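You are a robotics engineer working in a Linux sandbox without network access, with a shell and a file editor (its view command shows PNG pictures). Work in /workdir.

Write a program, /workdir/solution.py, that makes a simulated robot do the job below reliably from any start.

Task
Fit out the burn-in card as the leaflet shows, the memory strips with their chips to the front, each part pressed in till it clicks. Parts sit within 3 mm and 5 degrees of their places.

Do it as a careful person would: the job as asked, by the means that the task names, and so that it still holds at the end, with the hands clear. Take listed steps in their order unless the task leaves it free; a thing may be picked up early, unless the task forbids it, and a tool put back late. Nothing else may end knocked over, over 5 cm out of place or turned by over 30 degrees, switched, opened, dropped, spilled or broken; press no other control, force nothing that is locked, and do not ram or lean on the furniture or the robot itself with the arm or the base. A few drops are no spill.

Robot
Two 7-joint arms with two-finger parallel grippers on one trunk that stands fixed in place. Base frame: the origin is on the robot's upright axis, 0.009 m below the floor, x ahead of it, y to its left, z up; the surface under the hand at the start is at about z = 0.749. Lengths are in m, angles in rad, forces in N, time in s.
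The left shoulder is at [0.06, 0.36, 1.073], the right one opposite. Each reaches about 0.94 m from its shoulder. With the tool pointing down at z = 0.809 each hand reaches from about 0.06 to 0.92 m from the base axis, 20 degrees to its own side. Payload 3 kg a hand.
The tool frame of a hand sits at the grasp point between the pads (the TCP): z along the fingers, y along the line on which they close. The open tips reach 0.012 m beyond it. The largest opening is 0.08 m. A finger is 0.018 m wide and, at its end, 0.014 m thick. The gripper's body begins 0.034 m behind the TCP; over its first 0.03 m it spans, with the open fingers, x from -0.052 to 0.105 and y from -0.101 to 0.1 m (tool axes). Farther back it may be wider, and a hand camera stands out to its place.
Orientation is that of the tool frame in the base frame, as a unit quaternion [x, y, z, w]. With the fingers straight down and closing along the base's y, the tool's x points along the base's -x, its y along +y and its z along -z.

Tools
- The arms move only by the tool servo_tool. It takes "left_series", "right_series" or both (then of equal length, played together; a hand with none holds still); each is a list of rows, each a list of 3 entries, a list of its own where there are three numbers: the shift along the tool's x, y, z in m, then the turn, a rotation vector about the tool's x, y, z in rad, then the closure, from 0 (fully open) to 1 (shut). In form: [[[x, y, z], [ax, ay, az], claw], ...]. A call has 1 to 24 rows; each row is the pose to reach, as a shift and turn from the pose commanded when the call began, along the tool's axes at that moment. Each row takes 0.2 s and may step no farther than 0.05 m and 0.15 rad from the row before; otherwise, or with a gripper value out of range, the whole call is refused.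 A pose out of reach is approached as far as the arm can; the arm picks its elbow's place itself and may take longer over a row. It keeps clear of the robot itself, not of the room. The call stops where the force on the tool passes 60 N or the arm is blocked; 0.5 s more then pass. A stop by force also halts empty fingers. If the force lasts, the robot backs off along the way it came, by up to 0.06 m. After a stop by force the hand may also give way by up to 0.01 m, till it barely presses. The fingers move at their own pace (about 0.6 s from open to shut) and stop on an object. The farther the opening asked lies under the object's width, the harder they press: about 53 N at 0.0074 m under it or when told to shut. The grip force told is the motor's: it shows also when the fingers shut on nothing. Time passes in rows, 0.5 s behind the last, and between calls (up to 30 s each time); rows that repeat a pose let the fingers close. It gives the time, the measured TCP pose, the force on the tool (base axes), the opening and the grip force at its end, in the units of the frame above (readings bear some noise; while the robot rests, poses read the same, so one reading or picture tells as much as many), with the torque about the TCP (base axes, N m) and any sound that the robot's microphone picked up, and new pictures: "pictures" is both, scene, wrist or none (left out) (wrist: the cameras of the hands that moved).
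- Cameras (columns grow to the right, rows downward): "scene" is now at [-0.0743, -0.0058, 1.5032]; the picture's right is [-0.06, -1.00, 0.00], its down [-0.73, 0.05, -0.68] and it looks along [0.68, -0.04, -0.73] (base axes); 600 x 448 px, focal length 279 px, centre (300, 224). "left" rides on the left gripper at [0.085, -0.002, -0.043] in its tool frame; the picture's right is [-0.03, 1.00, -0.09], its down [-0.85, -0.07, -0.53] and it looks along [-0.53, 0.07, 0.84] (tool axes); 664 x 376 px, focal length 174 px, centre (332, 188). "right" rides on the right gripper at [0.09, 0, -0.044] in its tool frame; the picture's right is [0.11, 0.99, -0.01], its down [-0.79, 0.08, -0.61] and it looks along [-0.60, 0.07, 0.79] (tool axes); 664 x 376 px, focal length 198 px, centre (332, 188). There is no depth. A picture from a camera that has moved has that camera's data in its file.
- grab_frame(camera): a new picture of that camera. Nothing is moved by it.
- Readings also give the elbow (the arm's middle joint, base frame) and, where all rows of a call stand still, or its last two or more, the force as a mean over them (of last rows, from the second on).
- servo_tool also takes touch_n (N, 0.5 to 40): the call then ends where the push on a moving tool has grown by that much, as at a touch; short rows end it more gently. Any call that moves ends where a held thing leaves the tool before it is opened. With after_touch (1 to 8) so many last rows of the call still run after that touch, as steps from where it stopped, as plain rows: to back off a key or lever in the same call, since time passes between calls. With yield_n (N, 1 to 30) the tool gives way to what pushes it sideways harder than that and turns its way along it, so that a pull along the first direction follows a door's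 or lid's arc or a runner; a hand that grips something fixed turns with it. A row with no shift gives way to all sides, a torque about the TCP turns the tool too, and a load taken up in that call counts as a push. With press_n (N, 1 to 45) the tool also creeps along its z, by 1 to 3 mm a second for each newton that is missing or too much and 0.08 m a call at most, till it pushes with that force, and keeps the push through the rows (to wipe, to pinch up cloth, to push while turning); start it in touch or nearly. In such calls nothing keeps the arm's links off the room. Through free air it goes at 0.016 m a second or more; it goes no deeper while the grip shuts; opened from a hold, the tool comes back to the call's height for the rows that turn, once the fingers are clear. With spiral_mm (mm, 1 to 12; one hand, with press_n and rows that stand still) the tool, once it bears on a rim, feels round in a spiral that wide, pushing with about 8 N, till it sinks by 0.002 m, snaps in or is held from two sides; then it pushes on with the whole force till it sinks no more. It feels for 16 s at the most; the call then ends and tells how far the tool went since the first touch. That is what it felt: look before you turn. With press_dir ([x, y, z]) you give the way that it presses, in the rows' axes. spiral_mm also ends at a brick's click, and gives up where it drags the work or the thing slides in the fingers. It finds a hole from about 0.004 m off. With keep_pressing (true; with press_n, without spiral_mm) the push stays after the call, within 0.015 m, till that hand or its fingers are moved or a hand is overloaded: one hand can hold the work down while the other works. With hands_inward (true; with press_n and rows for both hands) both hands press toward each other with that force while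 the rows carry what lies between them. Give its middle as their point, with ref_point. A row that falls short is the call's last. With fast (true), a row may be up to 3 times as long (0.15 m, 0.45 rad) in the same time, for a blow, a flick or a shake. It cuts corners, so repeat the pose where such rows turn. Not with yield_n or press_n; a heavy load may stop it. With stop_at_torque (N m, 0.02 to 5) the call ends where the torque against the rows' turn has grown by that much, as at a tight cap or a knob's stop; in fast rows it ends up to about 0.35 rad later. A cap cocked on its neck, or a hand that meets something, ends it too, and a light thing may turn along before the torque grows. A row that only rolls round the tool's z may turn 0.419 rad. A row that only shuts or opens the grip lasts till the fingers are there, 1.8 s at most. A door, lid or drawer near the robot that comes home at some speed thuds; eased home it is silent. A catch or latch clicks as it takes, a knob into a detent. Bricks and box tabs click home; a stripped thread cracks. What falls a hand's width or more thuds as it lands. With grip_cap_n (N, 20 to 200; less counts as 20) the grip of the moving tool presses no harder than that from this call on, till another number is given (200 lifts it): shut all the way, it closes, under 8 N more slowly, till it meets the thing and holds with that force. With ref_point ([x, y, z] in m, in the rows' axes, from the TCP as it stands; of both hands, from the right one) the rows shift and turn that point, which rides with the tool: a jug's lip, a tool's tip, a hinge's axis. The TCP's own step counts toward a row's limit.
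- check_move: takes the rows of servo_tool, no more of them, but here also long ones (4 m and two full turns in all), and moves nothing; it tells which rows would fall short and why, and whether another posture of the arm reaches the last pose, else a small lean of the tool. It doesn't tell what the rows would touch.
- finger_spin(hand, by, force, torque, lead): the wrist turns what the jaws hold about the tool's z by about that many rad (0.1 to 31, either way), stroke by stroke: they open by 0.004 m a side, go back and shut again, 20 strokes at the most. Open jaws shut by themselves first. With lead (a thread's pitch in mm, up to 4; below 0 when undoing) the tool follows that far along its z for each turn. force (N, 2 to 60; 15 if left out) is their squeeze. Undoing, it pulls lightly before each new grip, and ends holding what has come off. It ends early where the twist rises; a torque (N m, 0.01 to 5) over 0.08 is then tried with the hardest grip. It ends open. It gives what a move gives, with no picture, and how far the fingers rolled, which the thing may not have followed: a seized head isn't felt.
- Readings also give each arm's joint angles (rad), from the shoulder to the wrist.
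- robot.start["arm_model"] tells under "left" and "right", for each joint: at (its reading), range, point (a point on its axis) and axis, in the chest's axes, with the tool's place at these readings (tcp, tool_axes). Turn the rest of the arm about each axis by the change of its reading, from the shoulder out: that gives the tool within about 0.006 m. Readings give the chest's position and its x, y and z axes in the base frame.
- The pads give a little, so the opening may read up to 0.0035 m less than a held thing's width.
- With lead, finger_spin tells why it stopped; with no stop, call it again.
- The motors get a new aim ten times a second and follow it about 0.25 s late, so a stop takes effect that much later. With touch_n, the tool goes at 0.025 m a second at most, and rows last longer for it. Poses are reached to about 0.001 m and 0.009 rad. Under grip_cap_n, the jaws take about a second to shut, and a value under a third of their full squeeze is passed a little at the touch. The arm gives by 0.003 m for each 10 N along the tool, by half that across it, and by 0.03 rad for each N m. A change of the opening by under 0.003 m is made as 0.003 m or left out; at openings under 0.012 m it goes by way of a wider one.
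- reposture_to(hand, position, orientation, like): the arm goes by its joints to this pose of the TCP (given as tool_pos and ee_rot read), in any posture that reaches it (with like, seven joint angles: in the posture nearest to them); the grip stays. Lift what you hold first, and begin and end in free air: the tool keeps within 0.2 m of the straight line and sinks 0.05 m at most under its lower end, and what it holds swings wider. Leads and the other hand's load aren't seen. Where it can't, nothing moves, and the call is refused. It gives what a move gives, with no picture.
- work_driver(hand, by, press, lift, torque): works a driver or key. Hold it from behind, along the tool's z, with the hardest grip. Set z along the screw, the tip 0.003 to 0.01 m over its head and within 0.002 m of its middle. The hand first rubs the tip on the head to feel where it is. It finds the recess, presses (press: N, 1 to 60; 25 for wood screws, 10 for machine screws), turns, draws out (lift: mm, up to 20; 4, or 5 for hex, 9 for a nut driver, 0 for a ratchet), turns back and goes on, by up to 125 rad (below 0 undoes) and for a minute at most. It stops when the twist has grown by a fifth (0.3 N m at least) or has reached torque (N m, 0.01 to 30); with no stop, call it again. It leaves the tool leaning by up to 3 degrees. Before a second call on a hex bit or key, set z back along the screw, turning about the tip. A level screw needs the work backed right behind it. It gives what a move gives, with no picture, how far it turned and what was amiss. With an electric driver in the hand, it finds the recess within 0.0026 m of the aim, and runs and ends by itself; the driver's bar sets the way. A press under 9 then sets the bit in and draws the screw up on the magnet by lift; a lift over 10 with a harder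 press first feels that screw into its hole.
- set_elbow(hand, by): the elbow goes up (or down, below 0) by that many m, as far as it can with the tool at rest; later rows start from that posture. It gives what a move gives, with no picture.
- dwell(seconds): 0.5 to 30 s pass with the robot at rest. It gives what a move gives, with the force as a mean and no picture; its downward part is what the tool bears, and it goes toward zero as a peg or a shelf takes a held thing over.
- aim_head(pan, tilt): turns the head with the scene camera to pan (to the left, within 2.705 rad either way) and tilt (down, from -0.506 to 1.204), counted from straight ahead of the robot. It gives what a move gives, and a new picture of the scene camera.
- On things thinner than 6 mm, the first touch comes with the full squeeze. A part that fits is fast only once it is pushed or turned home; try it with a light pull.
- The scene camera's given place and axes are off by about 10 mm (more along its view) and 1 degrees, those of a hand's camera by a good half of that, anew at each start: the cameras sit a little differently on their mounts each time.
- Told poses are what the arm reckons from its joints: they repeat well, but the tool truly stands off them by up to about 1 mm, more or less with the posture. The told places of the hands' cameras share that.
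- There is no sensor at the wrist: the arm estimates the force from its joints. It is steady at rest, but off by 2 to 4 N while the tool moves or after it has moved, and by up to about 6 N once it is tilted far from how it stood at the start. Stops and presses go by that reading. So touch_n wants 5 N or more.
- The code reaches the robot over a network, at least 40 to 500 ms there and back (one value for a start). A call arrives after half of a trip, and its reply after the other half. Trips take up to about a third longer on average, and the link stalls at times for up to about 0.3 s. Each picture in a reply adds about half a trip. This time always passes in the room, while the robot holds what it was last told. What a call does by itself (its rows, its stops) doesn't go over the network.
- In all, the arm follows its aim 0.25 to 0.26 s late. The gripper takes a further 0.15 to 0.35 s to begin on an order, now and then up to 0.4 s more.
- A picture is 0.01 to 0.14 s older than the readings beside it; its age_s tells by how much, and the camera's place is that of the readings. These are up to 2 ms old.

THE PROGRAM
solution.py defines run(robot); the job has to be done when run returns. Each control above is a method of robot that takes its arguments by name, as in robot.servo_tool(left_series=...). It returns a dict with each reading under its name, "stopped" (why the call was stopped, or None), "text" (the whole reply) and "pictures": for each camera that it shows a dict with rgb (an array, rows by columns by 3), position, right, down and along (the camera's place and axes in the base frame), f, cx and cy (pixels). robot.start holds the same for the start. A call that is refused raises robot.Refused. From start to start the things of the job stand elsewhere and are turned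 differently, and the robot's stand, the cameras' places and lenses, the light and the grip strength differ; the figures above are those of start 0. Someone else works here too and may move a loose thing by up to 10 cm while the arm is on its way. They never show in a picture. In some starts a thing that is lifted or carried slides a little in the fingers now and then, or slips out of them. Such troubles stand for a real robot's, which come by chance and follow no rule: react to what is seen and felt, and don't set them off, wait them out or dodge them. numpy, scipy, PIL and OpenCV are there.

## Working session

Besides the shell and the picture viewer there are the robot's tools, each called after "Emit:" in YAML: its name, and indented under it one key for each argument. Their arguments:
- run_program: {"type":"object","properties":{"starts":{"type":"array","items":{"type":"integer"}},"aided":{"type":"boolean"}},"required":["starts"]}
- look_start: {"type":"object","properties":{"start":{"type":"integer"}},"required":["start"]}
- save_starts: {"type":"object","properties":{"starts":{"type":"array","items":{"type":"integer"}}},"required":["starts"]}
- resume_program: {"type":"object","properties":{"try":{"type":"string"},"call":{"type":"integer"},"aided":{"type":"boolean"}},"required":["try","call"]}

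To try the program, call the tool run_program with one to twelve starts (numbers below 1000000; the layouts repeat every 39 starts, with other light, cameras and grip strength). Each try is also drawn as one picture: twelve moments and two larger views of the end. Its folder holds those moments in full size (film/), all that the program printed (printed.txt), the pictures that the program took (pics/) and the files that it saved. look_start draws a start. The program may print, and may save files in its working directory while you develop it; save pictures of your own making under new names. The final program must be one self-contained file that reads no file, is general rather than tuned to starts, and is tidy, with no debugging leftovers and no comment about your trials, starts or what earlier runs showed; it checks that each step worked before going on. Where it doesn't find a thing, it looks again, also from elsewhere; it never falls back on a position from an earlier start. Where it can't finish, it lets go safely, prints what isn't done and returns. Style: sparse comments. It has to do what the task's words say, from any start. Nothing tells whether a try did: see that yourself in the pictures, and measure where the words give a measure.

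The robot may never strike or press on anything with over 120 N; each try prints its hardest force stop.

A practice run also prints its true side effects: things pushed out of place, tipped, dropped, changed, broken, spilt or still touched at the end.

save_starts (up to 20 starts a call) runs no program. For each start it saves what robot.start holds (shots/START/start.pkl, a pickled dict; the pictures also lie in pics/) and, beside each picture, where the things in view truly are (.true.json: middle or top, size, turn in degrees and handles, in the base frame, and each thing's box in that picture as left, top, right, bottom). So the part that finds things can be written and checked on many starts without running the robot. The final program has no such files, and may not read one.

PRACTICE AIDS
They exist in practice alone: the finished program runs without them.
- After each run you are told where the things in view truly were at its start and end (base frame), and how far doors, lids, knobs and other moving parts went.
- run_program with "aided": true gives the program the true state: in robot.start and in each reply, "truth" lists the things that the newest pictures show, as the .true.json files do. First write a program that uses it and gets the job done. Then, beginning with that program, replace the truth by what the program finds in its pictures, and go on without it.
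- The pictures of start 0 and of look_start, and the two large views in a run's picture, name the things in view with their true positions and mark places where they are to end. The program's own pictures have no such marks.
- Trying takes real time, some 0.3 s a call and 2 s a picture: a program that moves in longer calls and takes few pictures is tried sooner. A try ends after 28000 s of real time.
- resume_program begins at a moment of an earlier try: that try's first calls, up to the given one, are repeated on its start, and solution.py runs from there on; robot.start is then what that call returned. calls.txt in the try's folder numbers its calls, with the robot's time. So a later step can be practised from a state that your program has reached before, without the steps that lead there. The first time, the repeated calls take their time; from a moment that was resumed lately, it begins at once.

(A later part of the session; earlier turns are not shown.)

```bash
cd /workdir && cat src/50_arm* src/45_bench*
```

```text
# ---------------------------------------------------------------- the arms

class Arm:
    def __init__(self, job, name, side):
        self.job, self.name, self.side = job, name, side
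        self.shoulder = np.array([60, 360 * side, 1073])
        self.camera, self.offset = Camera(), np.zeros(3)
        self.aim, self.jaws = self.pose, 80
        self.load = self.grip = None

    def read(self, what):
        return np.array(self.job.reply[f'{self.name}_{what}'])

    @property
    def other(self):
        return next(arm for arm in self.job.arms if arm is not self)

    @property
    def home(self):
        """Where the hand waits: aside, or low over the mat while it holds something."""
        return frame(self.job.station + 110 * Z if self.load else [490, 500 * self.side, 960], tool(180, 20))

    @property
    def pose(self):
        return frame(self.read('tool_pos') * 1000 + self.offset, Rotation.from_quat(self.read('ee_rot')).as_matrix())

    @property
    def gap(self):
        return float(self.read('opening')) * 1000

    @property
    def is_empty(self):
        return self.gap < (.35 if self.read('grasp_force') > 8 else 1.5)

    @property
    def holds_by_rim(self):
        """Tells whether only a strip's board is between the pads, and none of its chips."""
        return self.gap + self.read('grasp_force') / 50 < 2

    @property
    def elbow_swing(self):
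        return abs(np.degrees(self.read('joint angles')[2]))

    @property
    def carried(self):
        return [apply(inv(self.grip), self.load.corners)] if self.load else []

    def posture(self, T):
        """With the elbow up: the wrist's distance from the shoulder, its bend and twist, and the forearm's roll."""
        z = T[..., :3, 2]
        back = T[..., :3, 3] - 207 * z - self.shoulder
        out = unit(back * [1, 1, 0])
        for _ in range(4):
            wrist = back - 88 * out
            stretch, ahead = norm(wrist, axis=-1, keepdims=True), unit(wrist * [1, 1, 0])
            at_wrist = np.arccos(np.minimum((stretch ** 2 + 47624) / (786 * stretch), 1))
            dip = at_wrist + .21 - np.arcsin(unit(wrist)[..., 2:])
            forearm = ahead * np.cos(dip) - Z * np.sin(dip)
            hinge = unit(np.cross(forearm, z) + .06 * np.cross(Z, ahead))
            out = unit(np.cross(z, hinge))
        twist = wrap(45 - self.side * angle(out, -T[..., :3, 0], z))
        return stretch[..., 0], angle(forearm, z, hinge), twist, angle(np.cross(Z, ahead), hinge, forearm)

    def strain(self, T):
        """0 for an easy pose, over 1 for one that is likely out of reach."""
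        stretch, bend, twist, roll = self.posture(T)
        x, y, _ = np.moveaxis(T[..., :3, 3] - 207 * T[..., :3, 2], -1, 0)
        return np.max([np.interp(stretch, (670, 708, 719, 900), (0, .9, 1, 5)), (360 - stretch) / 90,
                       (abs(twist) - 120) / 36, (45 - bend) / 33, (abs(roll) - 100) / 35, (330 - x) / 70,
                       (-self.side * y - 130) / 100], 0)

    def coordinates(self, T):
        """Place, lean and azimuth of a tool pose, the azimuth counted the way that the wrist winds."""
        lean, like, twist = swing(-Z, T[:3, 2]), T, self.posture(T)[2]
        if norm(difference(T, self.aim)[3:]) < 10:
            like, twist = self.aim, np.degrees(self.read('joint angles')[6]) + 45
        rough = heading(like[:3, 3] - 200 * like[:3, 2] - self.shoulder) + 180 + self.side * (twist - 45)
        return np.r_[T[:3, 3], lean, rough + wrap(heading(turn(-lean) @ T[:3, 0]) - rough)]

    def line(self, start, goal, step=40):
        a = self.coordinates(start)
        d = self.coordinates(goal) - a
        count = int(max(norm(d[:3]) / step, (norm(d[3:6]) + abs(d[6])) / 7.5)) + 1
        return [frame(c[:3], turn(c[3:6]) @ tool(c[6])) for c in a + np.outer(np.arange(1, count + 1) / count, d)]

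    def route(self, goal):
        """Up, across at a height that clears everything, and down."""
        fingers, body = hand_points(round(self.gap))
        points = np.vstack([fingers[::5], body] + ([skin(self.carried, 8)] if self.load else []))
        level = min(self.aim[2, 3], goal[2, 3])
        while True:
            start, end = (shifted(T, max(level - T[2, 3], 0) * Z) for T in (self.aim, goal))
            depth = self.job.bench.wide.depth(apply(np.array(self.line(start, end, 15)), points)).max() + 8
            if depth < 0 or level > 1080:
                return self.line(self.aim, start) + self.line(start, end) + [end] + self.line(end, goal, 25) + [goal]
            level += depth + 3

    def rows(self, poses):
        rows, v = [], np.zeros(3)
        for D in inv(self.aim) @ np.array(poses):
            short = turn_of(D[:3, :3])
            v = min(short, short - 360 * unit(short), key=lambda w: norm(w - v))
            rows.append([(D[:3, 3] / 1000).tolist(), np.radians(v).tolist(), float(1 - self.jaws / 80)])
        return {f'{self.name}_series': rows}

    def reaches(self, goal):
        path = self.line(self.aim, goal)
        path = path[::-1][::len(path) // 6 + 1][::-1]
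        text = self.job.robot.check_move(**self.rows(path + [goal]))['text']
        if 'other arm' in text and (self.other.load or self.other.park()):
            return bool(self.other.load) or self.reaches(goal)
        if 'short by' in text: log('check', len(path) + 1, np.round(self.posture(goal)), text[:130])  #D
        if 'short by' in text and ('another posture' in text or '(row 1:' in text) and self.park():
            return self.reaches(goal)
        return 'short by' not in text

    def play(self, poses, **options):
        """Follows the poses; tells whether the move ended early."""
        for k in range(0, len(poses), 24):
            chunk = poses[k:k + 24]
            reply = self.job.note(self.job.robot.servo_tool(**self.rows(chunk), **options))
            early = bool(reply['stopped']) or 'out of reach' in reply['text']
            if early and not ('touch_n' in options and 'as much as' in str(reply['stopped'])): log('!', self.name, chunk[-1][:3, 3].round(), str(reply['stopped'])[:200], [l[:200] for l in reply['text'].split('\n') if 'out of reach' in l])  #D
            self.aim = self.pose if early else chunk[-1]
            if self.load and 'left the tool' in str(reply['stopped']):
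                self.set_jaws(self.jaws)
            if early:
                return True
        return False

    def go(self, goal, step=40):
        if self.play(self.line(self.aim, goal, step) + [goal]) and not self.is_at(goal):
            raise Trouble('the arm was held up')

    def is_at(self, goal):
        return norm(difference(self.pose, goal)) < 3

    def travel(self, goal, together=False):
        if not together:
            self.other.park()
        for attempt in range(4):
            if attempt == 2:
                self.park()
            self.play(self.route(goal))
            if self.is_at(goal):
                return
            self.aim = self.pose
        raise Trouble('the arm was held up')

    def park(self):
        """Gets out of the way and brings the elbow back up; tells whether that took a move."""
        if self.is_at(self.home):
            return False
        if self.load:
            self.other.park()
        if self.play(self.route(self.home)):
            self.play(self.route(self.home))
        if self.elbow_swing > 30 or not self.is_at(self.home):
            with contextlib.suppress(self.job.robot.Refused):
                log('  reposture', self.name, self.read('joint angles'))  #D
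                self.job.note(self.job.robot.reposture_to(
                    hand=self.name, position=((self.home[:3, 3] - self.offset) / 1000).tolist(),
                    orientation=Rotation.from_matrix(self.home[:3, :3]).as_quat().tolist(),
                    like=[-.3, .1, 0, 2.3, 0, 1.15, -.2]))
                log('   ->', self.read('joint angles'))  #D
                self.aim = self.pose
        return self.is_at(self.home)

    def visit(self, goal):
        """Goes to a viewpoint if that is in reach; tells whether it got about there."""
        if self.reaches(goal):
            self.other.park()
            self.play(self.route(goal))
        return norm(difference(self.pose, goal)) < 5

    def approach(self, goal):
        """Viewpoints on the way in to the other hand."""
        aside = (goal[..., :3, :3] @ EYE) * X
        shifts = [x * unit(aside) - .5 * aside + [0, 75 * self.side, 5] for x in (-60, 60)]
        return [shifted(goal, shift) for shift in shifts] + [goal @ frame(-45 * Z)]

    def feel(self, way, step, force=7, spin=0):
        """Shifts the tool till it meets something; gives the way that is left."""
        goal, rest = nudged(self.aim, np.r_[way, spin * Z]), self.read('ft_force')
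        for _ in range(4):
            if not self.play(self.line(self.aim, goal, step), touch_n=force):
                return 0.
            left = (goal - self.pose)[:3, 3] @ unit(way)
            if norm(difference(self.pose, shifted(goal, -left * unit(way)))) < 2:
                self.aim = shifted(goal, -left * unit(way))
            if (rest - self.read('ft_force')) @ unit(way) > force / 2:
                break
        return left

    def set_jaws(self, gap, **options):
        self.jaws = gap
        self.play([self.aim] * 2, **options)

    def close_on(self, shape, T, width, leeway=4):
        """Grips the part at T; a strip is held hard only by its faces."""
        self.set_jaws(0, grip_cap_n=20 if self.job.kind == 'strip' and width > 3 else 200)
        log('  closed', round(width, 1), round(self.gap, 1), self.read('grasp_force'), self.read('ft_force'))  #D
        if self.is_empty or not width - leeway < self.gap < width + 2:
            self.let_go(width + SLACK)
            raise Trouble('the fingers missed it')
        self.load, self.grip = shape, centred(inv(T) @ self.pose)
        if width < 3 and self.holds_by_rim:
            self.grip = shifted(self.grip, .7 * Y)

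    def wiggle_up(self):
        sway = np.outer(np.resize((.7, .7, -.7, -.7), 16), self.aim[:3, 1])
        self.play([*shifted(self.aim, sway + np.outer(.75 * np.arange(1, 17), Z)), shifted(self.aim, 16 * Z)])

    def let_go(self, gap=None):
        self.load, thin = None, self.load and self.gap < 3
        self.set_jaws(gap or min(self.gap + SLACK - .5, 80))
        if thin:  # a slight twist frees what clings to a pad
            self.play(self.aim @ frame(R=turn(np.outer((3, 3, 3, -3, -3, -3, 0), Z))))
        self.go(self.aim @ frame(-40 * Z), 10)

    def shoot(self, base=np.eye(4)):
        picture = self.job.robot.grab_frame(camera=self.name)['pictures'][self.name]
        shot, solids = Shot(picture, self.camera, base @ frame(self.offset)), hand_solids(self.gap)
        return shot.without([apply(base @ self.pose, points) for points in solids[:1] + solids[-4:] + self.carried])

    def shoot_other(self):
        """A shot of what the other hand holds, in that hand's frame."""
        shot, gap = self.shoot(inv(self.other.pose)), self.other.gap
        return shot.without([solid for solid in hand_solids(gap)[-4:] if shot.eye[1] * np.sign(solid[0, 1]) > gap / 2])

    def shoot_pair(self, baseline):
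        first = self.shoot()
        self.play(self.aim @ frame(np.outer((.5, 1, 1), Y * baseline)))
        second = self.shoot()
        return [first, second] if norm(second.eye - first.eye) > .7 * baseline else []

    def views(self, place, distance, wanted, baseline=0):
        """Brings the camera to free viewpoints of the place, one for each wanted direction; None is any new one."""
        bench, random = self.job.bench, self.job.random
        azimuths = np.arange(0, 360, 20) + random.uniform(0, 20)
        choices = itertools.product(azimuths, (-15, 0, 15, 30, 45), (-22, 0, 14, 26), (1, 1.3))
        choices = np.array(list(choices))
        poses = np.array([viewpoint(place, azimuth, tilt, distance * far, down)
                          for azimuth, tilt, down, far in choices])
        eyes = apply(poses, EYE[None])[:, 0]
        sights, strain = unit(eyes - place), np.maximum(self.strain(poses), self.strain(poses @ frame(Y * baseline)))
        costs = strain / 3 + abs(choices) @ [0, 1 / 250, 1 / 130, 1] + abs(self.posture(poses)[2]) / 900
        points = np.vstack([each[::3] for each in hand_points(80)])
        points = np.vstack([points, points + Y * baseline])
        good = (strain < .9) & (sights[:, 2] > .62) & (poses[:, 2, 3] > bench.table + 55)
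        k = np.flatnonzero(good & bench.in_sight(place, eyes))
        k, done = k[bench.wide.depth(apply(poses[k], points)).max(1) < -8], []
        while len(k) and len(done) < len(wanted):
            if wanted[len(done)] is None:
                gain = np.min([norm(sights[k] - sight, axis=1) - .4 * n for n, sight in enumerate(done)], 0, initial=.6)
            else:
                gain = -np.maximum(norm(sights[k] - unit(wanted[len(done)]), axis=1), .15)
            best = k[np.argmax(2 * gain - costs[k])]
            k = k[k != best]
            if self.visit(poses[best]):
                if self.jaws < 80 and not self.load:
                    self.set_jaws(80)
                done.append(sights[best])
                yield

    def look(self, place, distance, count):
        if self.elbow_swing > 60:
            self.park()
        baseline = distance / 5.8
        wanted = [Z, None, None][:count]
        return [shot for _ in self.views(place, distance, wanted, baseline) for shot in self.shoot_pair(baseline)]


EYE = np.array([87., 0, -43])


def viewpoint(target, azimuth, tilt, distance, down=0):
    """The tool pose from which the hand's camera has the target that many degrees below its middle."""
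    R, slant = tool(azimuth, tilt), np.radians(34 + down)
    return frame(target - R @ (EYE + distance * np.array([-np.sin(slant), 0, np.cos(slant)])), R)


def centred(grip, axis=None):
    """The grip as it is once the fingers have squared and centred the part, along the axis if one is given."""
    axis = np.sign(grip[:3, 1]) * (abs(grip[:3, 1]) > .97 if axis is None else axis)
    return nudged(grip, np.r_[-axis * (grip[:3, 3] @ axis), swing(grip[:3, 1], axis)])


# ---------------------------------------------------------------- the bench

class Bench:
    """What is known of the card, the stands for the parts and everything else on the bench."""

    def __init__(self):
        self.card, self.table, self.scale, self.stands = frame([650, 0, 755]), 755 - BOARD, 1., {}
        self.fitted, self.cloud = [], np.zeros((0, 3))
        self.chart()

    @property
    def base(self):
        return apply(self.card, self.card_solids()[0][1])

    def shape(self, kind):
        return shape_of(kind, self.scale)

    def seats(self, kind, mouth):
        """The poses in which a part may sit in its socket."""
        corners = self.shape(kind).corners
        foot = corners[corners[:, 2] < corners[:, 2].min() + .1].mean(0)
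        seat = self.card @ frame((mouth - PLUNGE[kind] * Z) * self.scale - foot)
< truncated lines 313-320 >
...nds.items(), *(('strip', T) for T in strips)]
        solids = [solid for kind, T in things for solid in placed(self.shape(kind).solids, T)]
        return placed(self.card_solids(), self.card) + solids

    def is_on_mat(self, shape, T):
        return apply(T, shape.corners)[:, 2].min() < self.table + 2.5

    def is_on_card(self, T):
        return (abs((inv(self.card) @ T)[:2, 3]) < [110, 90]).all() and T[2, 3] > self.card[2, 3]

    def is_ramp(self, shape, T):
        """Tells whether the part is a strip that slopes up from between two slots."""
        return shape.is_long and self.is_on_card(T) and .25 < abs(T[2, 2]) < .65

    def could_stand(self, T):
        """Tells whether a loose strip could stand upright at T."""
        return not self.is_fitted(T) and self.is_on_card(shifted(T, 20 * Z)) == self.is_on_card(shifted(T, -11 * Z))

    def would_slide(self, shape, T):
        """Tells whether the part can be dragged without taking a stand along."""
        return self.is_on_mat(shape, T) or self.is_on_card(T) or (shape.is_long and abs(T[2, 1]) > .96)

    def is_fitted(self, T):
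        offsets = [(kind, abs((inv(self.card @ seat) @ T)[:3, 3])) for kind, seat in self.fitted]
        return any((offset < np.array(BODY[kind]) / 2 + 4 * (kind == 'strip') * Y).all() for kind, offset in offsets)

    def is_racked(self, T):
        slots = (np.outer(RACK_SLOTS, Y) + RACKED * Z) * self.scale
        return 'rack' in self.stands and norm(apply(self.stands['rack'], slots) - T[:3, 3], axis=1).min() < 5

    def see(self, shots):
        """Takes in stereo pairs of shots."""
        points = np.vstack([stereo(a, b) for a, b in zip(shots[::2], shots[1::2])])
        points = np.vstack([self.cloud, points[points[:, 2] > self.table + 3]])
        _, distinct = np.unique((points / 1.4).astype(int) @ [2 ** 24, 2 ** 12, 1], return_index=True)
        self.cloud = without_strays(carve(points[distinct], shots), self.table)
        self.chart()

    def beside(self, solids, margin):
        """The cloud without the points over or under the solids."""
        return self.cloud[Relief(*AREA).add_solids(solids).grown(margin).depth(self.cloud) < -500]

    def chart(self, modelled=(), margin=5, others=()):
        """Draws the height maps, in which the others stand in for the cloud at the modelled solids."""
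        self.exact = Relief(*AREA, self.table).add_solids([points for _, points in self.known()] + list(others))
        cloud = self.beside([self.base, *modelled], margin)
        self.seen = Relief(*AREA).add_points(cloud[self.exact.grown(4).depth(cloud) < 0])
        raised = np.where(self.exact.heights > self.table + .1, self.exact.heights, -1e3)
        heights = np.maximum(self.seen.heights, raised)
        self.near, self.wide = Relief(*AREA, heights).grown(3), Relief(*AREA, np.maximum(heights, self.table)).grown(12)

    def crowding(self, poses, gap):
        """A cost for how near the hand comes to things in each pose; endless where it would hit them."""
        costs = []
        for chunk in np.split(poses, range(200, len(poses), 200)):
            fingers, body = (apply(chunk, points) for points in hand_points(round(gap)))
            hits = (self.exact.depth(fingers).max(1) > .5) | (self.near.depth(body).max(1) > 0)
            hits |= body[..., 2].min(1) < self.table + 3
            closeness = np.clip(self.wide.depth(body).max(1), 0, 12)
            k = np.flatnonzero(~hits & (closeness > 8))
            hits[k] = self.near.depth(apply(chunk[k], hand_points(0, 6)[1])).max(1) > 0
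            cost = np.clip(self.near.depth(fingers), 0, 6).sum(1) / 120
            cost += np.clip(self.seen.depth(fingers), 0, 8).sum(1) / 25
            costs += list(np.where(hits, np.inf, cost + closeness / 8))
        return np.array(costs)

    def tightness(self, poses, gap):
        """A cost for poses in which the fingertips only just miss a known solid."""
        beside = Relief(*AREA, cv2.dilate(self.exact.heights, None))
        return np.clip(beside.depth(apply(poses, fingertips(gap))).max(1, initial=0) - .5, 0, 4)

    def ways_out(self, shape, T):
        """The best pulls by which the part at T might slide into the open, and their costs."""
        ground = Relief(*AREA, np.maximum(self.exact.heights, self.seen.heights))
        body, flat = skin([apply(T, shape.corners)], 3), self.is_on_mat(shape, T)
        shares = (.3, .6, 1, 2) if flat else (.3, .6, 1) if shape.is_long and self.is_on_card(T) else [1]
        spins = (0, -15, 15, -30, 30) if flat and shape.is_long else [0]
        ways = turn(np.outer(heading(T[:3, 0]) + np.arange(0, 360, 15), Z)) @ X * min(np.ptp(shape.corners), 55)
        pulls = np.array([[*way * share, spin] for way, share, spin in itertools.product(ways, shares, spins)])
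        track = np.array([apply(sliding(T, share * pulls), body) for share in np.linspace(0, 1, 12)])
        snags = np.clip(ground.depth(track) - np.maximum(ground.depth(body), 0) - .5, 0, 3).mean((0, 2))
        costs = (150 if flat else 30) * snags + np.clip(ground.grown(20).depth(track[-1]) - 20, 0, 4).mean(1)
        costs += norm(pulls, axis=1) / (60 if flat else 30) + pulls[:, 0] / 60
        if self.is_ramp(shape, T):  # drawn uphill, it tips flat
            pulls, costs = np.vstack([pulls, [*T[:3, 2] * np.sign(T[2, 2]) * [9, 9, -11], 0]]), np.r_[costs, 0]
        best = np.argsort(costs)[:200]
        return pulls[best], costs[best]

    def cover(self, shift):
        """How much the card would run into if it were shifted."""
        around = apply(inv(shifted(self.card, shift)), self.beside([self.base], 8))
        return np.sqrt((abs(around) < [*self.card_solids()[0][1].max(0)[:2] + 8, 30]).all(1).sum())

    def lumps(self):
        """The middles of unknown things that are about as large as the heat sink."""
        tops = Relief(*AREA).add_points(self.cloud[self.exact.grown(3).depth(self.cloud) < -7]).grown(3).heights
        for window in ndimage.find_objects(ndimage.label(tops > 0)[0]):
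            low, high = np.array([(k.start, k.stop) for k in window]).T * AREA[2] + AREA[0]
            if 24 < min(high - low) and max(high - low) < 60 and 20 < tops[window].max() - self.table < 80:
                yield np.r_[(low + high) / 2, max(tops[window].max() - 26, self.table + 5)]

    def in_sight(self, place, eyes):
        rays = place + 12 * Z + unit(eyes - place)[:, None] * np.arange(45, 200, 4)[:, None]
        return (self.near.depth(rays) > 0).sum(1) < 2


@lru_cache
def shape_of(kind, scale):
    return Shape(MODELS[kind], scale, {'holder': 3, 'strip': 2}.get(kind, 1.2))


def placed(solids, T):
    return [(material, apply(T, points)) for material, points in solids]


# ---------------------------------------------------------------- ways to hold a part

AREA = (200, -750), (1200, 750), 1.5
SLACK = 7


def skin(solids, spacing):
    points, random = [], np.random.default_rng(0)
    for corners in solids:
        for a, b, c in corners[ConvexHull(corners).simplices]:
            points += list(random.dirichlet([.5] * 3, int(2 * norm(np.cross(b - a, c - a)) / spacing ** 2)) @ [a, b, c])
    _, distinct = np.unique(np.round(np.array(points) / spacing), axis=0, return_index=True)
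    return np.vstack([*solids, np.array(points)[distinct]])


@lru_cache
def hand_points(gap, spacing=15):
    """Samples of the fingers and, that far apart, of the rest of the hand."""
    solids = hand_solids(gap)
    return skin(solids[-4:], 3.5), skin(solids[:-4], spacing)


def fingertips(gap):
    return np.array([(x, side * (gap / 2 + y), z) for x in range(-9, 10, 3) for y in np.linspace(-2, 14, 6)
                     for side in (-1, 1) for z in (12, 7, 2)])


@lru_cache
def hand_relief(gap):
    """The room that a hand takes up while it comes along its z and closes to the gap."""
    area, solids = ((-200, -200), (200, 200), .5), hand_solids(gap)
    relief = Relief(*area).add_solids(solids[-4:] + hand_solids(gap + SLACK)[-4:]).grown(1.2)
    relief.heights = np.maximum(relief.heights, Relief(*area).add_solids(solids[:-4]).grown(2.5).heights)
    return relief


def hold_costs(grips, half):
    """Costs of tool poses in a part's frame: for a weak hold, and for pressing the part in like that."""
    weak, awkward = [], []
    for grip in grips:
        across = np.eye(3)[abs(grip[:3, 1]).argmax()]
        face = face_points(tuple(half * (1 - across)))
        x, _, z = ((face - grip[:3, 3]) @ grip[:3, :3]).T
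        contact = face[(abs(x) < 8.4) & (z > -9.5) & (z < 11.6)]
        share = min(len(contact) / np.prod(np.minimum(4 * half * (1 - across) + 1, 34)), 1)
        middle, extent = (contact.mean(0), norm(contact.std(0)) + .1) if len(contact) else (half, .1)
        weak.append(.6 * (1 / share - 1) + norm(middle) / 40 if share > .15 else np.inf)
        shallow = max(middle[2] / half[2] - .62, 0) * (half[1] < 1.5)  # a strip that is held above its chips leans
        cost = 6 * norm(middle[:2]) / half[0] + 4 / extent + 8 * (1 + grip[2, 2]) + 10 * shallow
        awkward.append(cost if grip[2, 2] < -.74 and shallow < .17 else np.inf)
    return np.array(weak), np.array(awkward)


@lru_cache
def face_points(half):
    return np.array(list(itertools.product(*[np.linspace(-h, h, int(4 * h) + 1) for h in half])))


@lru_cache
def grips_of(kind, scale):
    """For each way of closing on the part: the width, tool poses in the part's frame, and their two costs."""
    half, groups = np.array(BODY[kind]) * scale / 2, []
    sides = (0, 10, 20, 32, 45) if kind == 'strip' else (0, 4, 8, 10, 12)
    depths = np.array([-7, -4, -2.5, -1.7, -.8, .8, 2, 4, 6.5]) - 12
    offsets = itertools.product(sorted({*sides, *np.negative(sides)}), [0], depths)
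    offsets = frame(list(offsets))
    for axis in (Y, Z) if kind == 'strip' else (X, Y):
        width, start = 2 * half @ axis, Y if axis[2] else -Z
        turns = [turn(axis * k) @ np.c_[np.cross(way * axis, start), way * axis, start]
                 for k in range(0, 360, 10) for way in (1, -1)]
        grips = (frame(R=np.array(turns))[:, None] @ offsets).reshape(-1, 4, 4)
        closed = Relief((-200, -200), (200, 200), .5).add_solids(hand_solids(width + 2.6))
        grips = grips[[closed.depth(apply(T, shape_of(kind, scale).edge)).max() < -2 for T in inv(grips)]]
        weak, awkward = hold_costs(grips, half)
        groups.append((width, *(each[weak < np.inf] for each in (grips, weak, awkward))))
    return groups


def rough_grips(shape, T):
    """For each direction of closing, the width of the part at T and tool poses that hold it anyhow."""
    long = shape.is_long
    corners = (shape.corners * [not long, 1, 1]) @ T[:3, :3].T
    middles = apply(T, np.outer(range(-60, 61, 6) if long else [0], X))
    depths = -2, -5, -8, -11.2, -10.5 - corners[:, 2].max() / 2
    offsets = itertools.product([0] if long else range(-10, 11, 2), [0], depths)
    offsets = frame([offset for offset in offsets if long or offset[2] < -7])
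    for azimuth in heading(T[:3, 0]) + np.arange(0, 360, 180 if long else 6):
        turns = np.array([tool(azimuth, tilt) for tilt in (-24, -12, 0, 12, 21, 30, 45)])
        span = corners @ turns[0, :, 1]
        poses = frame(middles[:, None] + turns[0, :, 1] * (span.min() + span.max()) / 2, turns)
        yield np.ptp(span), (poses[:, :, None] @ offsets).reshape(-1, 4, 4)


def righting_grips(shape, T):
    """Widths and tool poses with which the closing fingers stand the leaning strip at T upright."""
    up = T[:3, 2] * np.sign(T[2, 2])
    turns = np.array([tool(heading(T[:3, 0]) + way, tilt) for way in (0, 180) for tilt in (0, 15, 30)])
    for bite in (10, 14) if .4 < up[2] < .98 else ():
        tops = apply(T, np.outer(range(-48, 49, 12), X)) + up * shape.corners[:, 2].max()
        poses = frame(tops[:, None] - bite / 2 * up * [1, 1, 2], turns) @ frame(-12 * Z)
        yield bite * norm(up[:2]) + 3, poses.reshape(-1, 4, 4)


def scooping_grips(shape, T, gap):
    """Tool poses with a finger just behind the raised edge of the strip at T, and the shifts that then swing it up."""
    up = T[:3, 2] * np.sign(T[2, 2])
    back, edge = unit(up * [1, 1, 0]), T[:3, 3] + up * shape.corners[:, 2].max()
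    choices = np.array(list(itertools.product(range(-24, 25, 12), (.5, .9, 1.3), (0, 180))))
    poses = [frame(edge + x * T[:3, 0] + (play - gap / 2) * back + 8 * Z, tool(heading(T[:3, 0]) + way))
             for x, play, way in choices]
    return np.array(poses), abs(choices) @ [1 / 12, -1.8, 0], (8 * Z - 10 * back, -12 * back)


def touches(shape, T):
    """Tool poses in which the closed fingertips rest on the part at T, and how far off its middle and upright."""
    body = np.vstack([points for material, points in shape.solids if material not in ('steel', 'brass')])
    top = Relief(*AREA).add_solids([apply(T, body)]).grown(1.5)
    half = int(shape.corners[:, 0].max())
    spots = list(itertools.product(range(-half, half + 1, half // 3), range(-16, 17, 2), [0]))
    turns = np.array([tool(azimuth, tilt) for azimuth in range(0, 360, 15) for tilt in (0, 20, 36, 45)])
    poses = frame(T[:3, 3], turn(Z * heading(T[:3, 0]))) @ frame(np.array(spots)[:, None], turns).reshape(-1, 4, 4)
    tips = apply(poses, fingertips(0))
    depths = top.depth(tips) - 1.5
    bearing = (depths > depths.max(1, keepdims=True) - 1) & (depths > -50)
    k = np.flatnonzero(bearing.sum(1) > 4)
    middles = (tips[k] * bearing[k, :, None]).sum(1) / bearing[k].sum(1)[:, None]
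    outward = (middles - T[:3, 3]) * [1, 1, 0]
    off = norm(outward, axis=1) / half + norm((middles - poses[k, :3, 3])[:, :2], axis=1) / 12 + 4 * poses[k, 2, 0]
    if not shape.is_long:
        off[top.depth(middles + 4 * unit(outward)) < -50] = np.inf
    return shifted(poses[k], np.outer(depths[k].max(1), Z)), off


def facing(a, b, side):
    """The part's axes such that hands along its a and b come from above, the first on that side."""
    up, across = -unit(a + b), unit(b - a) * side
    return np.stack([np.cross(across, up), across, up], -2)


def best_takers(grips, width, takers, room=0):
    """For each grip, the cheapest of the takers (cost, width, grip) for which it leaves room, and the cost."""
    costs, choices = np.full(len(grips), np.inf), np.zeros(len(grips), int)
    points = np.vstack([*hand_points(round(width)), hand_points(round(width + SLACK))[0]])
    tips = np.array([(x, y * (width / 2 + 1), z) for x in (-8, 8) for y in (-1, 1) for z in (-9, 2, 11)])
    for index, (cost, other_width, other) in enumerate(takers):
        apart = np.degrees(np.arccos(np.clip(grips[:, :3, 2] @ other[:3, 2], -1, 1)))
        total = cost + ((apart - 85) / 35) ** 2
        k = np.flatnonzero((apart > 45) & (total < costs - .1))
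        for some in (tips, points[::12], points):
            k = k[hand_relief(other_width).depth(apply(inv(other) @ grips[k], some)).max(1) < -room]
        costs[k], choices[k] = total[k], index
    return costs, choices
```

```bash
cd /workdir && sed -n 225,505p src/60_job.py
```

```text
            rival, rival_share = locate(shots, bench.shape(kind), place, bench.table, scene)
            if rival_share > share and norm((rival - T)[:3, 3]) < 18:
                log('  rather', kind, round(rival_share, 2))  #D
                return []
        return [T]

    def strips(self, shots, place):
        """The poses of the strips near the place, in their rack or astray."""
        bench, upright = self.bench, self.upright_strips(shots, place)
        racked = list(filter(bench.is_racked, upright))
        for stray in self.loose_part(shots, place, racked) if len(racked + bench.fitted) < len(RACK_SLOTS) else ():
            return [stray] + [T for T in upright if norm((abs(apply(inv(stray) @ T, 15 * Z)) - 15 * Z)[1:]) > 6]
        return upright

    def upright_strips(self, shots, place, aside=45):
        """Also finds the rack in which they stand."""
        bench = self.bench
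        strips = list(filter(bench.could_stand, standing_strips(shots, place, bench.table, bench.scale)))
        if not strips:
            return []
        middle, across = np.mean(strips, 0)[:3, 3], .75 * strips[0][:3, 1]
        arm = self.nearest_arm(middle)
        if norm((middle - place)[:2]) > aside and (nearer := arm.look(middle + 5 * Z, 150, 3)):
            return self.upright_strips(nearer, middle, 2 * aside)
        shots = [arm.shoot() for _ in arm.views(middle, 150, (Z + across, Z - across))] + shots[2::2]
        keep('strips', shots, strips)  #D
        fits = refine_strips(shots, self.shape, strips, bench.table + RACKED * bench.scale)
        for (T, share), S in zip(fits, strips): log('  strip', difference(inv(S) @ T, np.eye(4)).round(1), round(share, 2), off(self, T))  #D
        rack, share = locate_rack(shots, bench.shape('rack'), [T for T, _ in fits], bench.table, bench.scale)
        log('  rack', rack[:2, 3], round(share, 2))  #D
        if share > .42:
            bench.stands['rack'] = rack
        return [T for T, share in fits if share > (.25 if bench.is_racked(T) else .4)]

    # ------------------------------------------------------------ planning

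    def pose_costs(self, poses, gap):
        """For each arm, the costs of bringing its hand to the poses."""
        path = np.array([poses, shifted(poses, 50 * Z), poses @ frame(-45 * Z)])
        strains = {arm: arm.strain(path).max(0) for arm in self.arms}
        costs = np.full(len(poses), np.inf)
        k = np.flatnonzero((np.minimum(*strains.values()) < 1) & (poses[:, 2, 2] < -.55))
        costs[k] = self.bench.crowding(poses[k], gap)
        return {arm: np.where(strain < 1, costs + 2 * strain ** 2 + np.maximum(arm.posture(poses)[0] - 711, 0), np.inf)
                for arm, strain in strains.items()}

    def seat_costs(self, grips, gaps):
        """For each arm, the costs of pressing the part in with the grips, either way round."""
        costs = [[self.pose_costs(seat @ grips, gap) for gap in gaps] for seat in self.seats]
        return {arm: np.max([[cost[arm] for cost in row] for row in costs], 1) for arm in self.arms}

    def weigh_seating(self, limit=5.5):
        """Works out for each arm what each grip would cost at the socket, and the grips to take a part over with."""
        self.seating, self.takers = [], {arm: [] for arm in self.arms}
        for width, grips, weak, awkward in grips_of(self.kind, self.bench.scale):
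            k = np.flatnonzero(awkward < limit)
            self.seating.append({arm: np.full(len(grips), np.inf) for arm in self.arms})
            for arm, costs in self.seat_costs(grips[k], [width, width + SLACK]).items():
                self.seating[-1][arm][k] = costs = costs.min(0) + awkward[k] + weak[k]
                self.takers[arm] += [(costs[i], width, grips[k[i]]) for i in np.argsort(costs)[:250] if costs[i] < 8]
        for takers in self.takers.values():
            takers.sort(key=lambda taker: taker[0])

    def pick_costs(self, poses, width):
        """For each arm, the costs of gripping in the poses; one like an earlier attempt costs more."""
        raised = shifted(poses, .8 * Z)
        extra = 6 * (1 + poses[:, 2, 2]) + self.bench.tightness(raised, width + SLACK)
        for failed in self.failed:
            likeness = abs(poses[:, :3, 1] @ failed[:3, 1]) * (poses[:, :3, 2] @ failed[:3, 2])
            extra = extra + 3 * likeness ** 8 * np.exp(-norm((poses - failed)[:, :3, 3], axis=1) / 15)
        return [(arm, costs + extra) for arm, costs in self.pose_costs(raised, width + SLACK).items()]

    def handing_costs(self, giver, grips, width):
        takers = self.takers[giver.other]
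        costs, choices = best_takers(grips, width, takers, .8)
        axes = facing(grips[:, :3, 2], np.array([takers[k][2][:3, 2] for k in choices]), giver.side)
        return HANDOVER + costs + np.minimum(giver.strain(frame(self.station + 70 * Z, axes) @ grips), 1.5) ** 2

    def ways_to_pick(self, T):
        """The ways to pick up the part at T, with the cost of what has to follow."""
        ways = []
        for (width, grips, weak, _), seating in zip(grips_of(self.kind, self.bench.scale), self.seating):
            for arm, costs in self.pick_costs(T @ grips, width):
                costs = costs + weak
                k = np.flatnonzero(costs < min(costs) + 6)
                onward = np.minimum(seating[arm][k], DETOUR)
                if len(k) and self.takers[arm.other] and min(costs[k] + onward) > min(costs) + HANDOVER:
                    onward = np.minimum(onward, self.handing_costs(arm, grips[k], width))
                ways += [Way(cost, arm, T, grip, width) for cost, grip in zip(costs[k] + onward, grips[k])]
        if all(way.cost > DETOUR + 2 for way in ways):
            ways += self.rough_ways(T)
            if self.kind == 'strip':
                ways += self.scooping_ways(T) if self.bench.is_ramp(self.shape, T) else self.righting_ways(T)
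        if all(way.cost > DRAG for way in ways) and self.bench.would_slide(self.shape, T):
            ways += self.dragging_ways(T)
        return [way for way in ways if way.cost < 55]

    def rough_ways(self, T):
        ways = []
        for width, poses in rough_grips(self.shape, T):
            for arm, costs in self.pick_costs(poses, width):
                pads = apply(inv(T) @ poses, 7 * Z[None])[:, 0]
                aside = norm(pads / [25 if self.kind == 'strip' else 6, 6, 6], axis=1)
                costs = costs + DETOUR + width / 12 + aside
                ways += [Way(cost, arm, T, grip, width, True) for cost, grip in zip(costs, inv(T) @ poses) if cost < 30]
        return ways

    def righting_ways(self, T):
        ways = []
        for width, poses in righting_grips(self.shape, T):
            extra = DETOUR + self.bench.crowding(poses, 2) + norm((poses - T)[:, :3, 3], axis=1) / 12
            for arm, costs in self.pick_costs(poses, width):
                ways += [Way(cost, arm, T, grip, width, True) for cost, grip in zip(costs + extra, inv(T) @ poses)]
        return ways

    def scooping_ways(self, T, width=6):
        poses, extra, sweep = scooping_grips(self.shape, T, width + SLACK)
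        extra += DETOUR + 2 + self.bench.crowding(shifted(poses, sum(sweep)), width + SLACK)
        return [Way(cost, arm, T, grip, width, True, sweep=sweep) for arm, costs in self.pick_costs(poses, width - 2)
                for cost, grip in zip(costs + extra, inv(T) @ poses)]

    def confinement(self, T, pulls):
        """A cost for each pull after which few grips would get at the part, or which leads back to an earlier try."""
        groups, free = list(rough_grips(self.shape, T))[::1 if self.shape.is_long else 5], 0
        for width, poses in groups:
            poses = poses[apply(poses, fingertips(width))[..., 2].min(1) > self.bench.table - .8]
            poses = sliding(T, pulls)[:, None] @ shifted(self.random.choice(poses, 60 // len(groups)), .8 * Z)
            costs = np.minimum(*self.pose_costs(poses.reshape(-1, 4, 4), width + SLACK).values())
            free += (costs < 6).reshape(len(pulls), -1).sum(1)
        return 6 / (1 + free / 2) + sum(np.exp(-norm(pulls[:, :2] + (T - failed)[:2, 3], axis=1) / 30)
                                        for failed in self.failed)

    def dragging_ways(self, T):
        (poses, aside), (pulls, snags), ways = touches(self.shape, T), self.bench.ways_out(self.shape, T), []
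        flat = self.bench.is_on_mat(self.shape, T)
        snags += self.confinement(T, pulls) if flat else 0
        for arm, costs in self.pick_costs(poses, -SLACK) if len(poses) else ():
            costs = costs + DRAG + 3 * aside
            k = np.argsort(costs)[:200]
            for n in np.argsort(snags)[:30 if flat else 11]:
                track = [shifted(sliding(T, share * pulls[n]) @ poses[k], .8 * Z) for share in (.35, .7, 1)]
                totals = costs[k] + snags[n] + self.random.uniform(0, len(self.failed) / (3 if flat else 1))
                totals += np.max([self.pose_costs(later, 0)[arm] for later in track], 0)
                ways += [Way(cost, arm, T, grip, 0, True, pulls[n]) for cost, grip in zip(totals, inv(T) @ poses[k])]
        return ways

    def taker_for(self, giver, suits, room):
        """The cost, width and grip with which the other hand can best take the part over, if there is one."""
        takers = [taker for taker in self.takers[giver.other] if suits(taker[2])]
        costs, choices = best_takers(giver.grip[None], giver.gap + 1, takers, room)
        return (costs[0], *takers[choices[0]][1:]) if costs[0] < np.inf else None

    def meeting(self, giver):
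        """A low, free pose of the part for handing it over, and the other hand's grip on it."""
        taker, options = giver.other, []
        leans = np.array(list(itertools.product((-15, 0, 15), (-30, -15, 0, 15), (-30, 0, 30))))
        shifts = np.array(list(itertools.product((-35, 0, 25, 70), range(-120, 121, 60), (55, 70, 90, 125))))
        extra = np.add.outer(norm(shifts[:, :2], axis=1) / 400 + shifts[:, 2] / 50, norm(leans, axis=1) / 100).ravel()
        offers = [self.taker_for(giver, lambda grip: grip[:3, 1] @ axis > .9, -.4) for axis in (X, Y, Z, -X, -Y, -Z)]
        for cost, _, grip in filter(None, offers):
            axes = facing(giver.grip[:3, 2], grip[:3, 2], giver.side)
            poses = frame(self.station + shifts[:, None], turn(leans) @ axes).reshape(-1, 4, 4)
            path = [poses @ grip, *taker.approach(poses @ grip)]
            strain = np.max([giver.strain(poses @ giver.grip), *map(taker.strain, path)], 0)
            options += [(strain[k] + extra[k] + cost / 3, poses[k], grip) for k in np.flatnonzero(strain < .9)]
        options.sort(key=lambda option: option[0])
        free = ((T, grip) for _, T, grip in options[:100] + options[100:2000:10]
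                if self.bench.crowding(np.array([T @ giver.grip, T @ grip, *taker.approach(T @ grip)]), 50).max() < .3)
        for T, grip in itertools.islice(free, 0, 40, 4):
            if giver.reaches(T @ giver.grip) and taker.reaches(T @ grip):
                log('  meeting', (T[:3, 3] - self.station).round(), [o and round(float(o[0]), 1) for o in offers], grip[:3, 3], grip[:3, 2])  #D
                return T, grip
        log('  offers', [o and round(float(o[0]), 1) for o in offers], len(options))  #D
        raise Trouble("it can't be fitted as it is held")

    # ------------------------------------------------------------ handling

    def pick(self, lead, poses):
        """Takes up one of the parts at the poses, if there is a way; gives the arm that holds it."""
        bench, shape = self.bench, self.shape
        solids, margin, ways = [apply(T, shape.corners) for T in poses], 12 if self.kind == 'strip' else 5, []
        for T, solid in zip(poses, solids):
            bench.chart(solids, margin, [other for other in solids if other is not solid])
            ways += self.ways_to_pick(T)
        ways.sort(key=lambda way: way.cost + 25 * bench.is_racked(way.part) + 10 * (way.pull is not None))
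        bench.chart()
        way = next((way for way in ways[:5] + ways[5:100:5] if way.arm.reaches(way.part @ way.grip)), None)
        if not way:
            log('  no way', len(ways), ways[:1] and ways[0][0])  #D
            return None
        log('  pick', way.arm.name, round(way.cost, 1), 'rough' * way.rough, way.pull if way.pull is not None else '', 'w', round(way.width), 'tilt', round(norm(way.arm.coordinates(way.part @ way.grip)[3:6])), 'grip', way.grip[:3, 3], off(self, way.part))  #D
        self.failed.append(way.part @ way.grip)
        if len(self.failed) > 2:
            self.defer(lead)
        if way.pull is not None:
            self.drag(way)
            raise Trouble('it had to be drawn into the open first')
        self.take(way)
        if len(poses) == 1:
            self.defer(lead)
        bench.cloud = bench.beside([apply(way.part, shape.corners)], margin)
        bench.chart()
        if way.rough and self.kind == 'strip' and way.arm.gap < 3:
            way.arm.set_jaws(0, grip_cap_n=200)
            way.arm.grip = centred(way.arm.grip, Y)
            self.inspect(way.arm)
        elif way.rough:
            raise Trouble('it has to be laid in the open first')
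        return way.arm

    def come_near(self, way, gap):
        """Brings the hand close to the part and checks that it is still there; gives its pose and the shot."""
        way.arm.jaws = gap
        way.arm.travel(way.part @ way.grip @ frame(-45 * Z))
        shot = way.arm.shoot()
        seen, share = fit_edges([shot], self.shape, way.part, (1, 1, .3, .01, .01, 1), reaches=(3, 2, 1.5, 1.2))
        log('  confirm', difference(seen, way.part)[[0, 1, 2, 5]], round(share, 2))  #D
        keep('confirm', [shot], self.kind, way.part)  #D
        if share < (.2 if self.kind == 'strip' else .3):
            raise Trouble('it was moved')
        return way.part if self.kind == 'strip' else seen, shot

    def drag(self, way):
        arm, (T, _) = way.arm, self.come_near(way, 0)
        self.hints[self.kind].append(T[:3, 3] + way.pull[:3] * .8)
        arm.go(shifted(T @ way.grip, 18 * Z), 10)
        if arm.feel(-27 * Z, 1.5) < 14:
            log('  drag', (arm.aim - T @ way.grip)[2, 3], arm.read('ft_force'))  #D
            arm.go(shifted(arm.aim, -3 * Z))
            arm.feel((sliding(T, way.pull) @ arm.aim - arm.aim)[:3, 3], 2, 30 if way.pull[2] < -1 else 11, way.pull[3])
            log('  dragged', (arm.pose - T @ way.grip)[:3, 3], arm.read('ft_force'))  #D
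        arm.go(shifted(arm.aim, 30 * Z), 8)

    def take(self, way):
        """Grips the part and lifts it free of any stand."""
        arm, grip, width = way.arm, way.grip, way.width
        T, shot = self.come_near(way, width + SLACK)
        above, goal = arm.aim, T @ grip
        arm.go(goal @ frame(-45 * Z))
        grounded = self.bench.exact.depth(apply(goal, hand_points(round(width))[0])).max() > -1.6
        left = arm.feel(goal[:3, 2] * 30, 4)
        left = left + 15 if left else arm.feel(goal[:3, 2] * (15 + 3 * grounded), 1.5)
        log('  down', grounded, round(left, 1), arm.read('ft_force'))  #D
        if left > (7 if grounded else 2.5):
            arm.go(above, 8)
            raise Trouble('something is in the way of the fingers')
        if grounded and left:  # the hand backs off after a touch
            arm.go(shifted(arm.aim, -min(left, 3) * Z))
        for shift in way.sweep:
            T = shifted(T, shift - unit(shift) * arm.feel(shift, 2, 9))
            log('  swept', (T - way.part)[:3, 3], arm.read('ft_force'))  #D
        arm.close_on(self.shape, T, width, width if way.rough else 4)
        if T[2, 2] < .95 or self.bench.is_on_mat(self.shape, T):
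            return arm.go(shifted(arm.aim, 22 * Z), 4)
        arm.wiggle_up()
        arm.go(above, 8)
        after = arm.shoot(); keep('lift', [shot, after], self.kind); log('  change', round(change(shot, after), 4))  #D
        if change(shot, after) > .02:  #D
        #F if change(shot, arm.shoot()) > .02:
            arm.go(shifted(goal, 18 * Z), 8)
            arm.feel(-18 * Z, 3)
            arm.let_go()
            raise Trouble('its holder came along with it')

    def inspect(self, arm):
        """Shows the part to the other hand's camera to learn how it sits in the fingers."""
        viewer, shots = arm.other, []
        holding = frame(self.station + 120 * Z, tool(-90 * arm.side, 70))
        middle = inv(arm.grip)[:3, 3] * [1, 1, 0]
        eye = apply(holding, np.array([115, 0, 70] if self.kind == 'strip' else [78, 0, 56]))
        view = viewpoint(eye, 90 * arm.side, 60, 0)
        outside = shifted(view, [0, 120 * viewer.side, 30])
        for roll in (-30, 45, 120, 190):
            pose = holding @ frame(R=turn(Z * roll * arm.side)) @ frame(-middle)
            if shots:
                arm.play(arm.line(arm.aim, pose) + [pose])
            else:
                viewer.park()
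                arm.play(arm.route(pose))
                viewer.jaws = 80
                viewer.play(viewer.route(outside) + viewer.line(outside, view) + [view])
```

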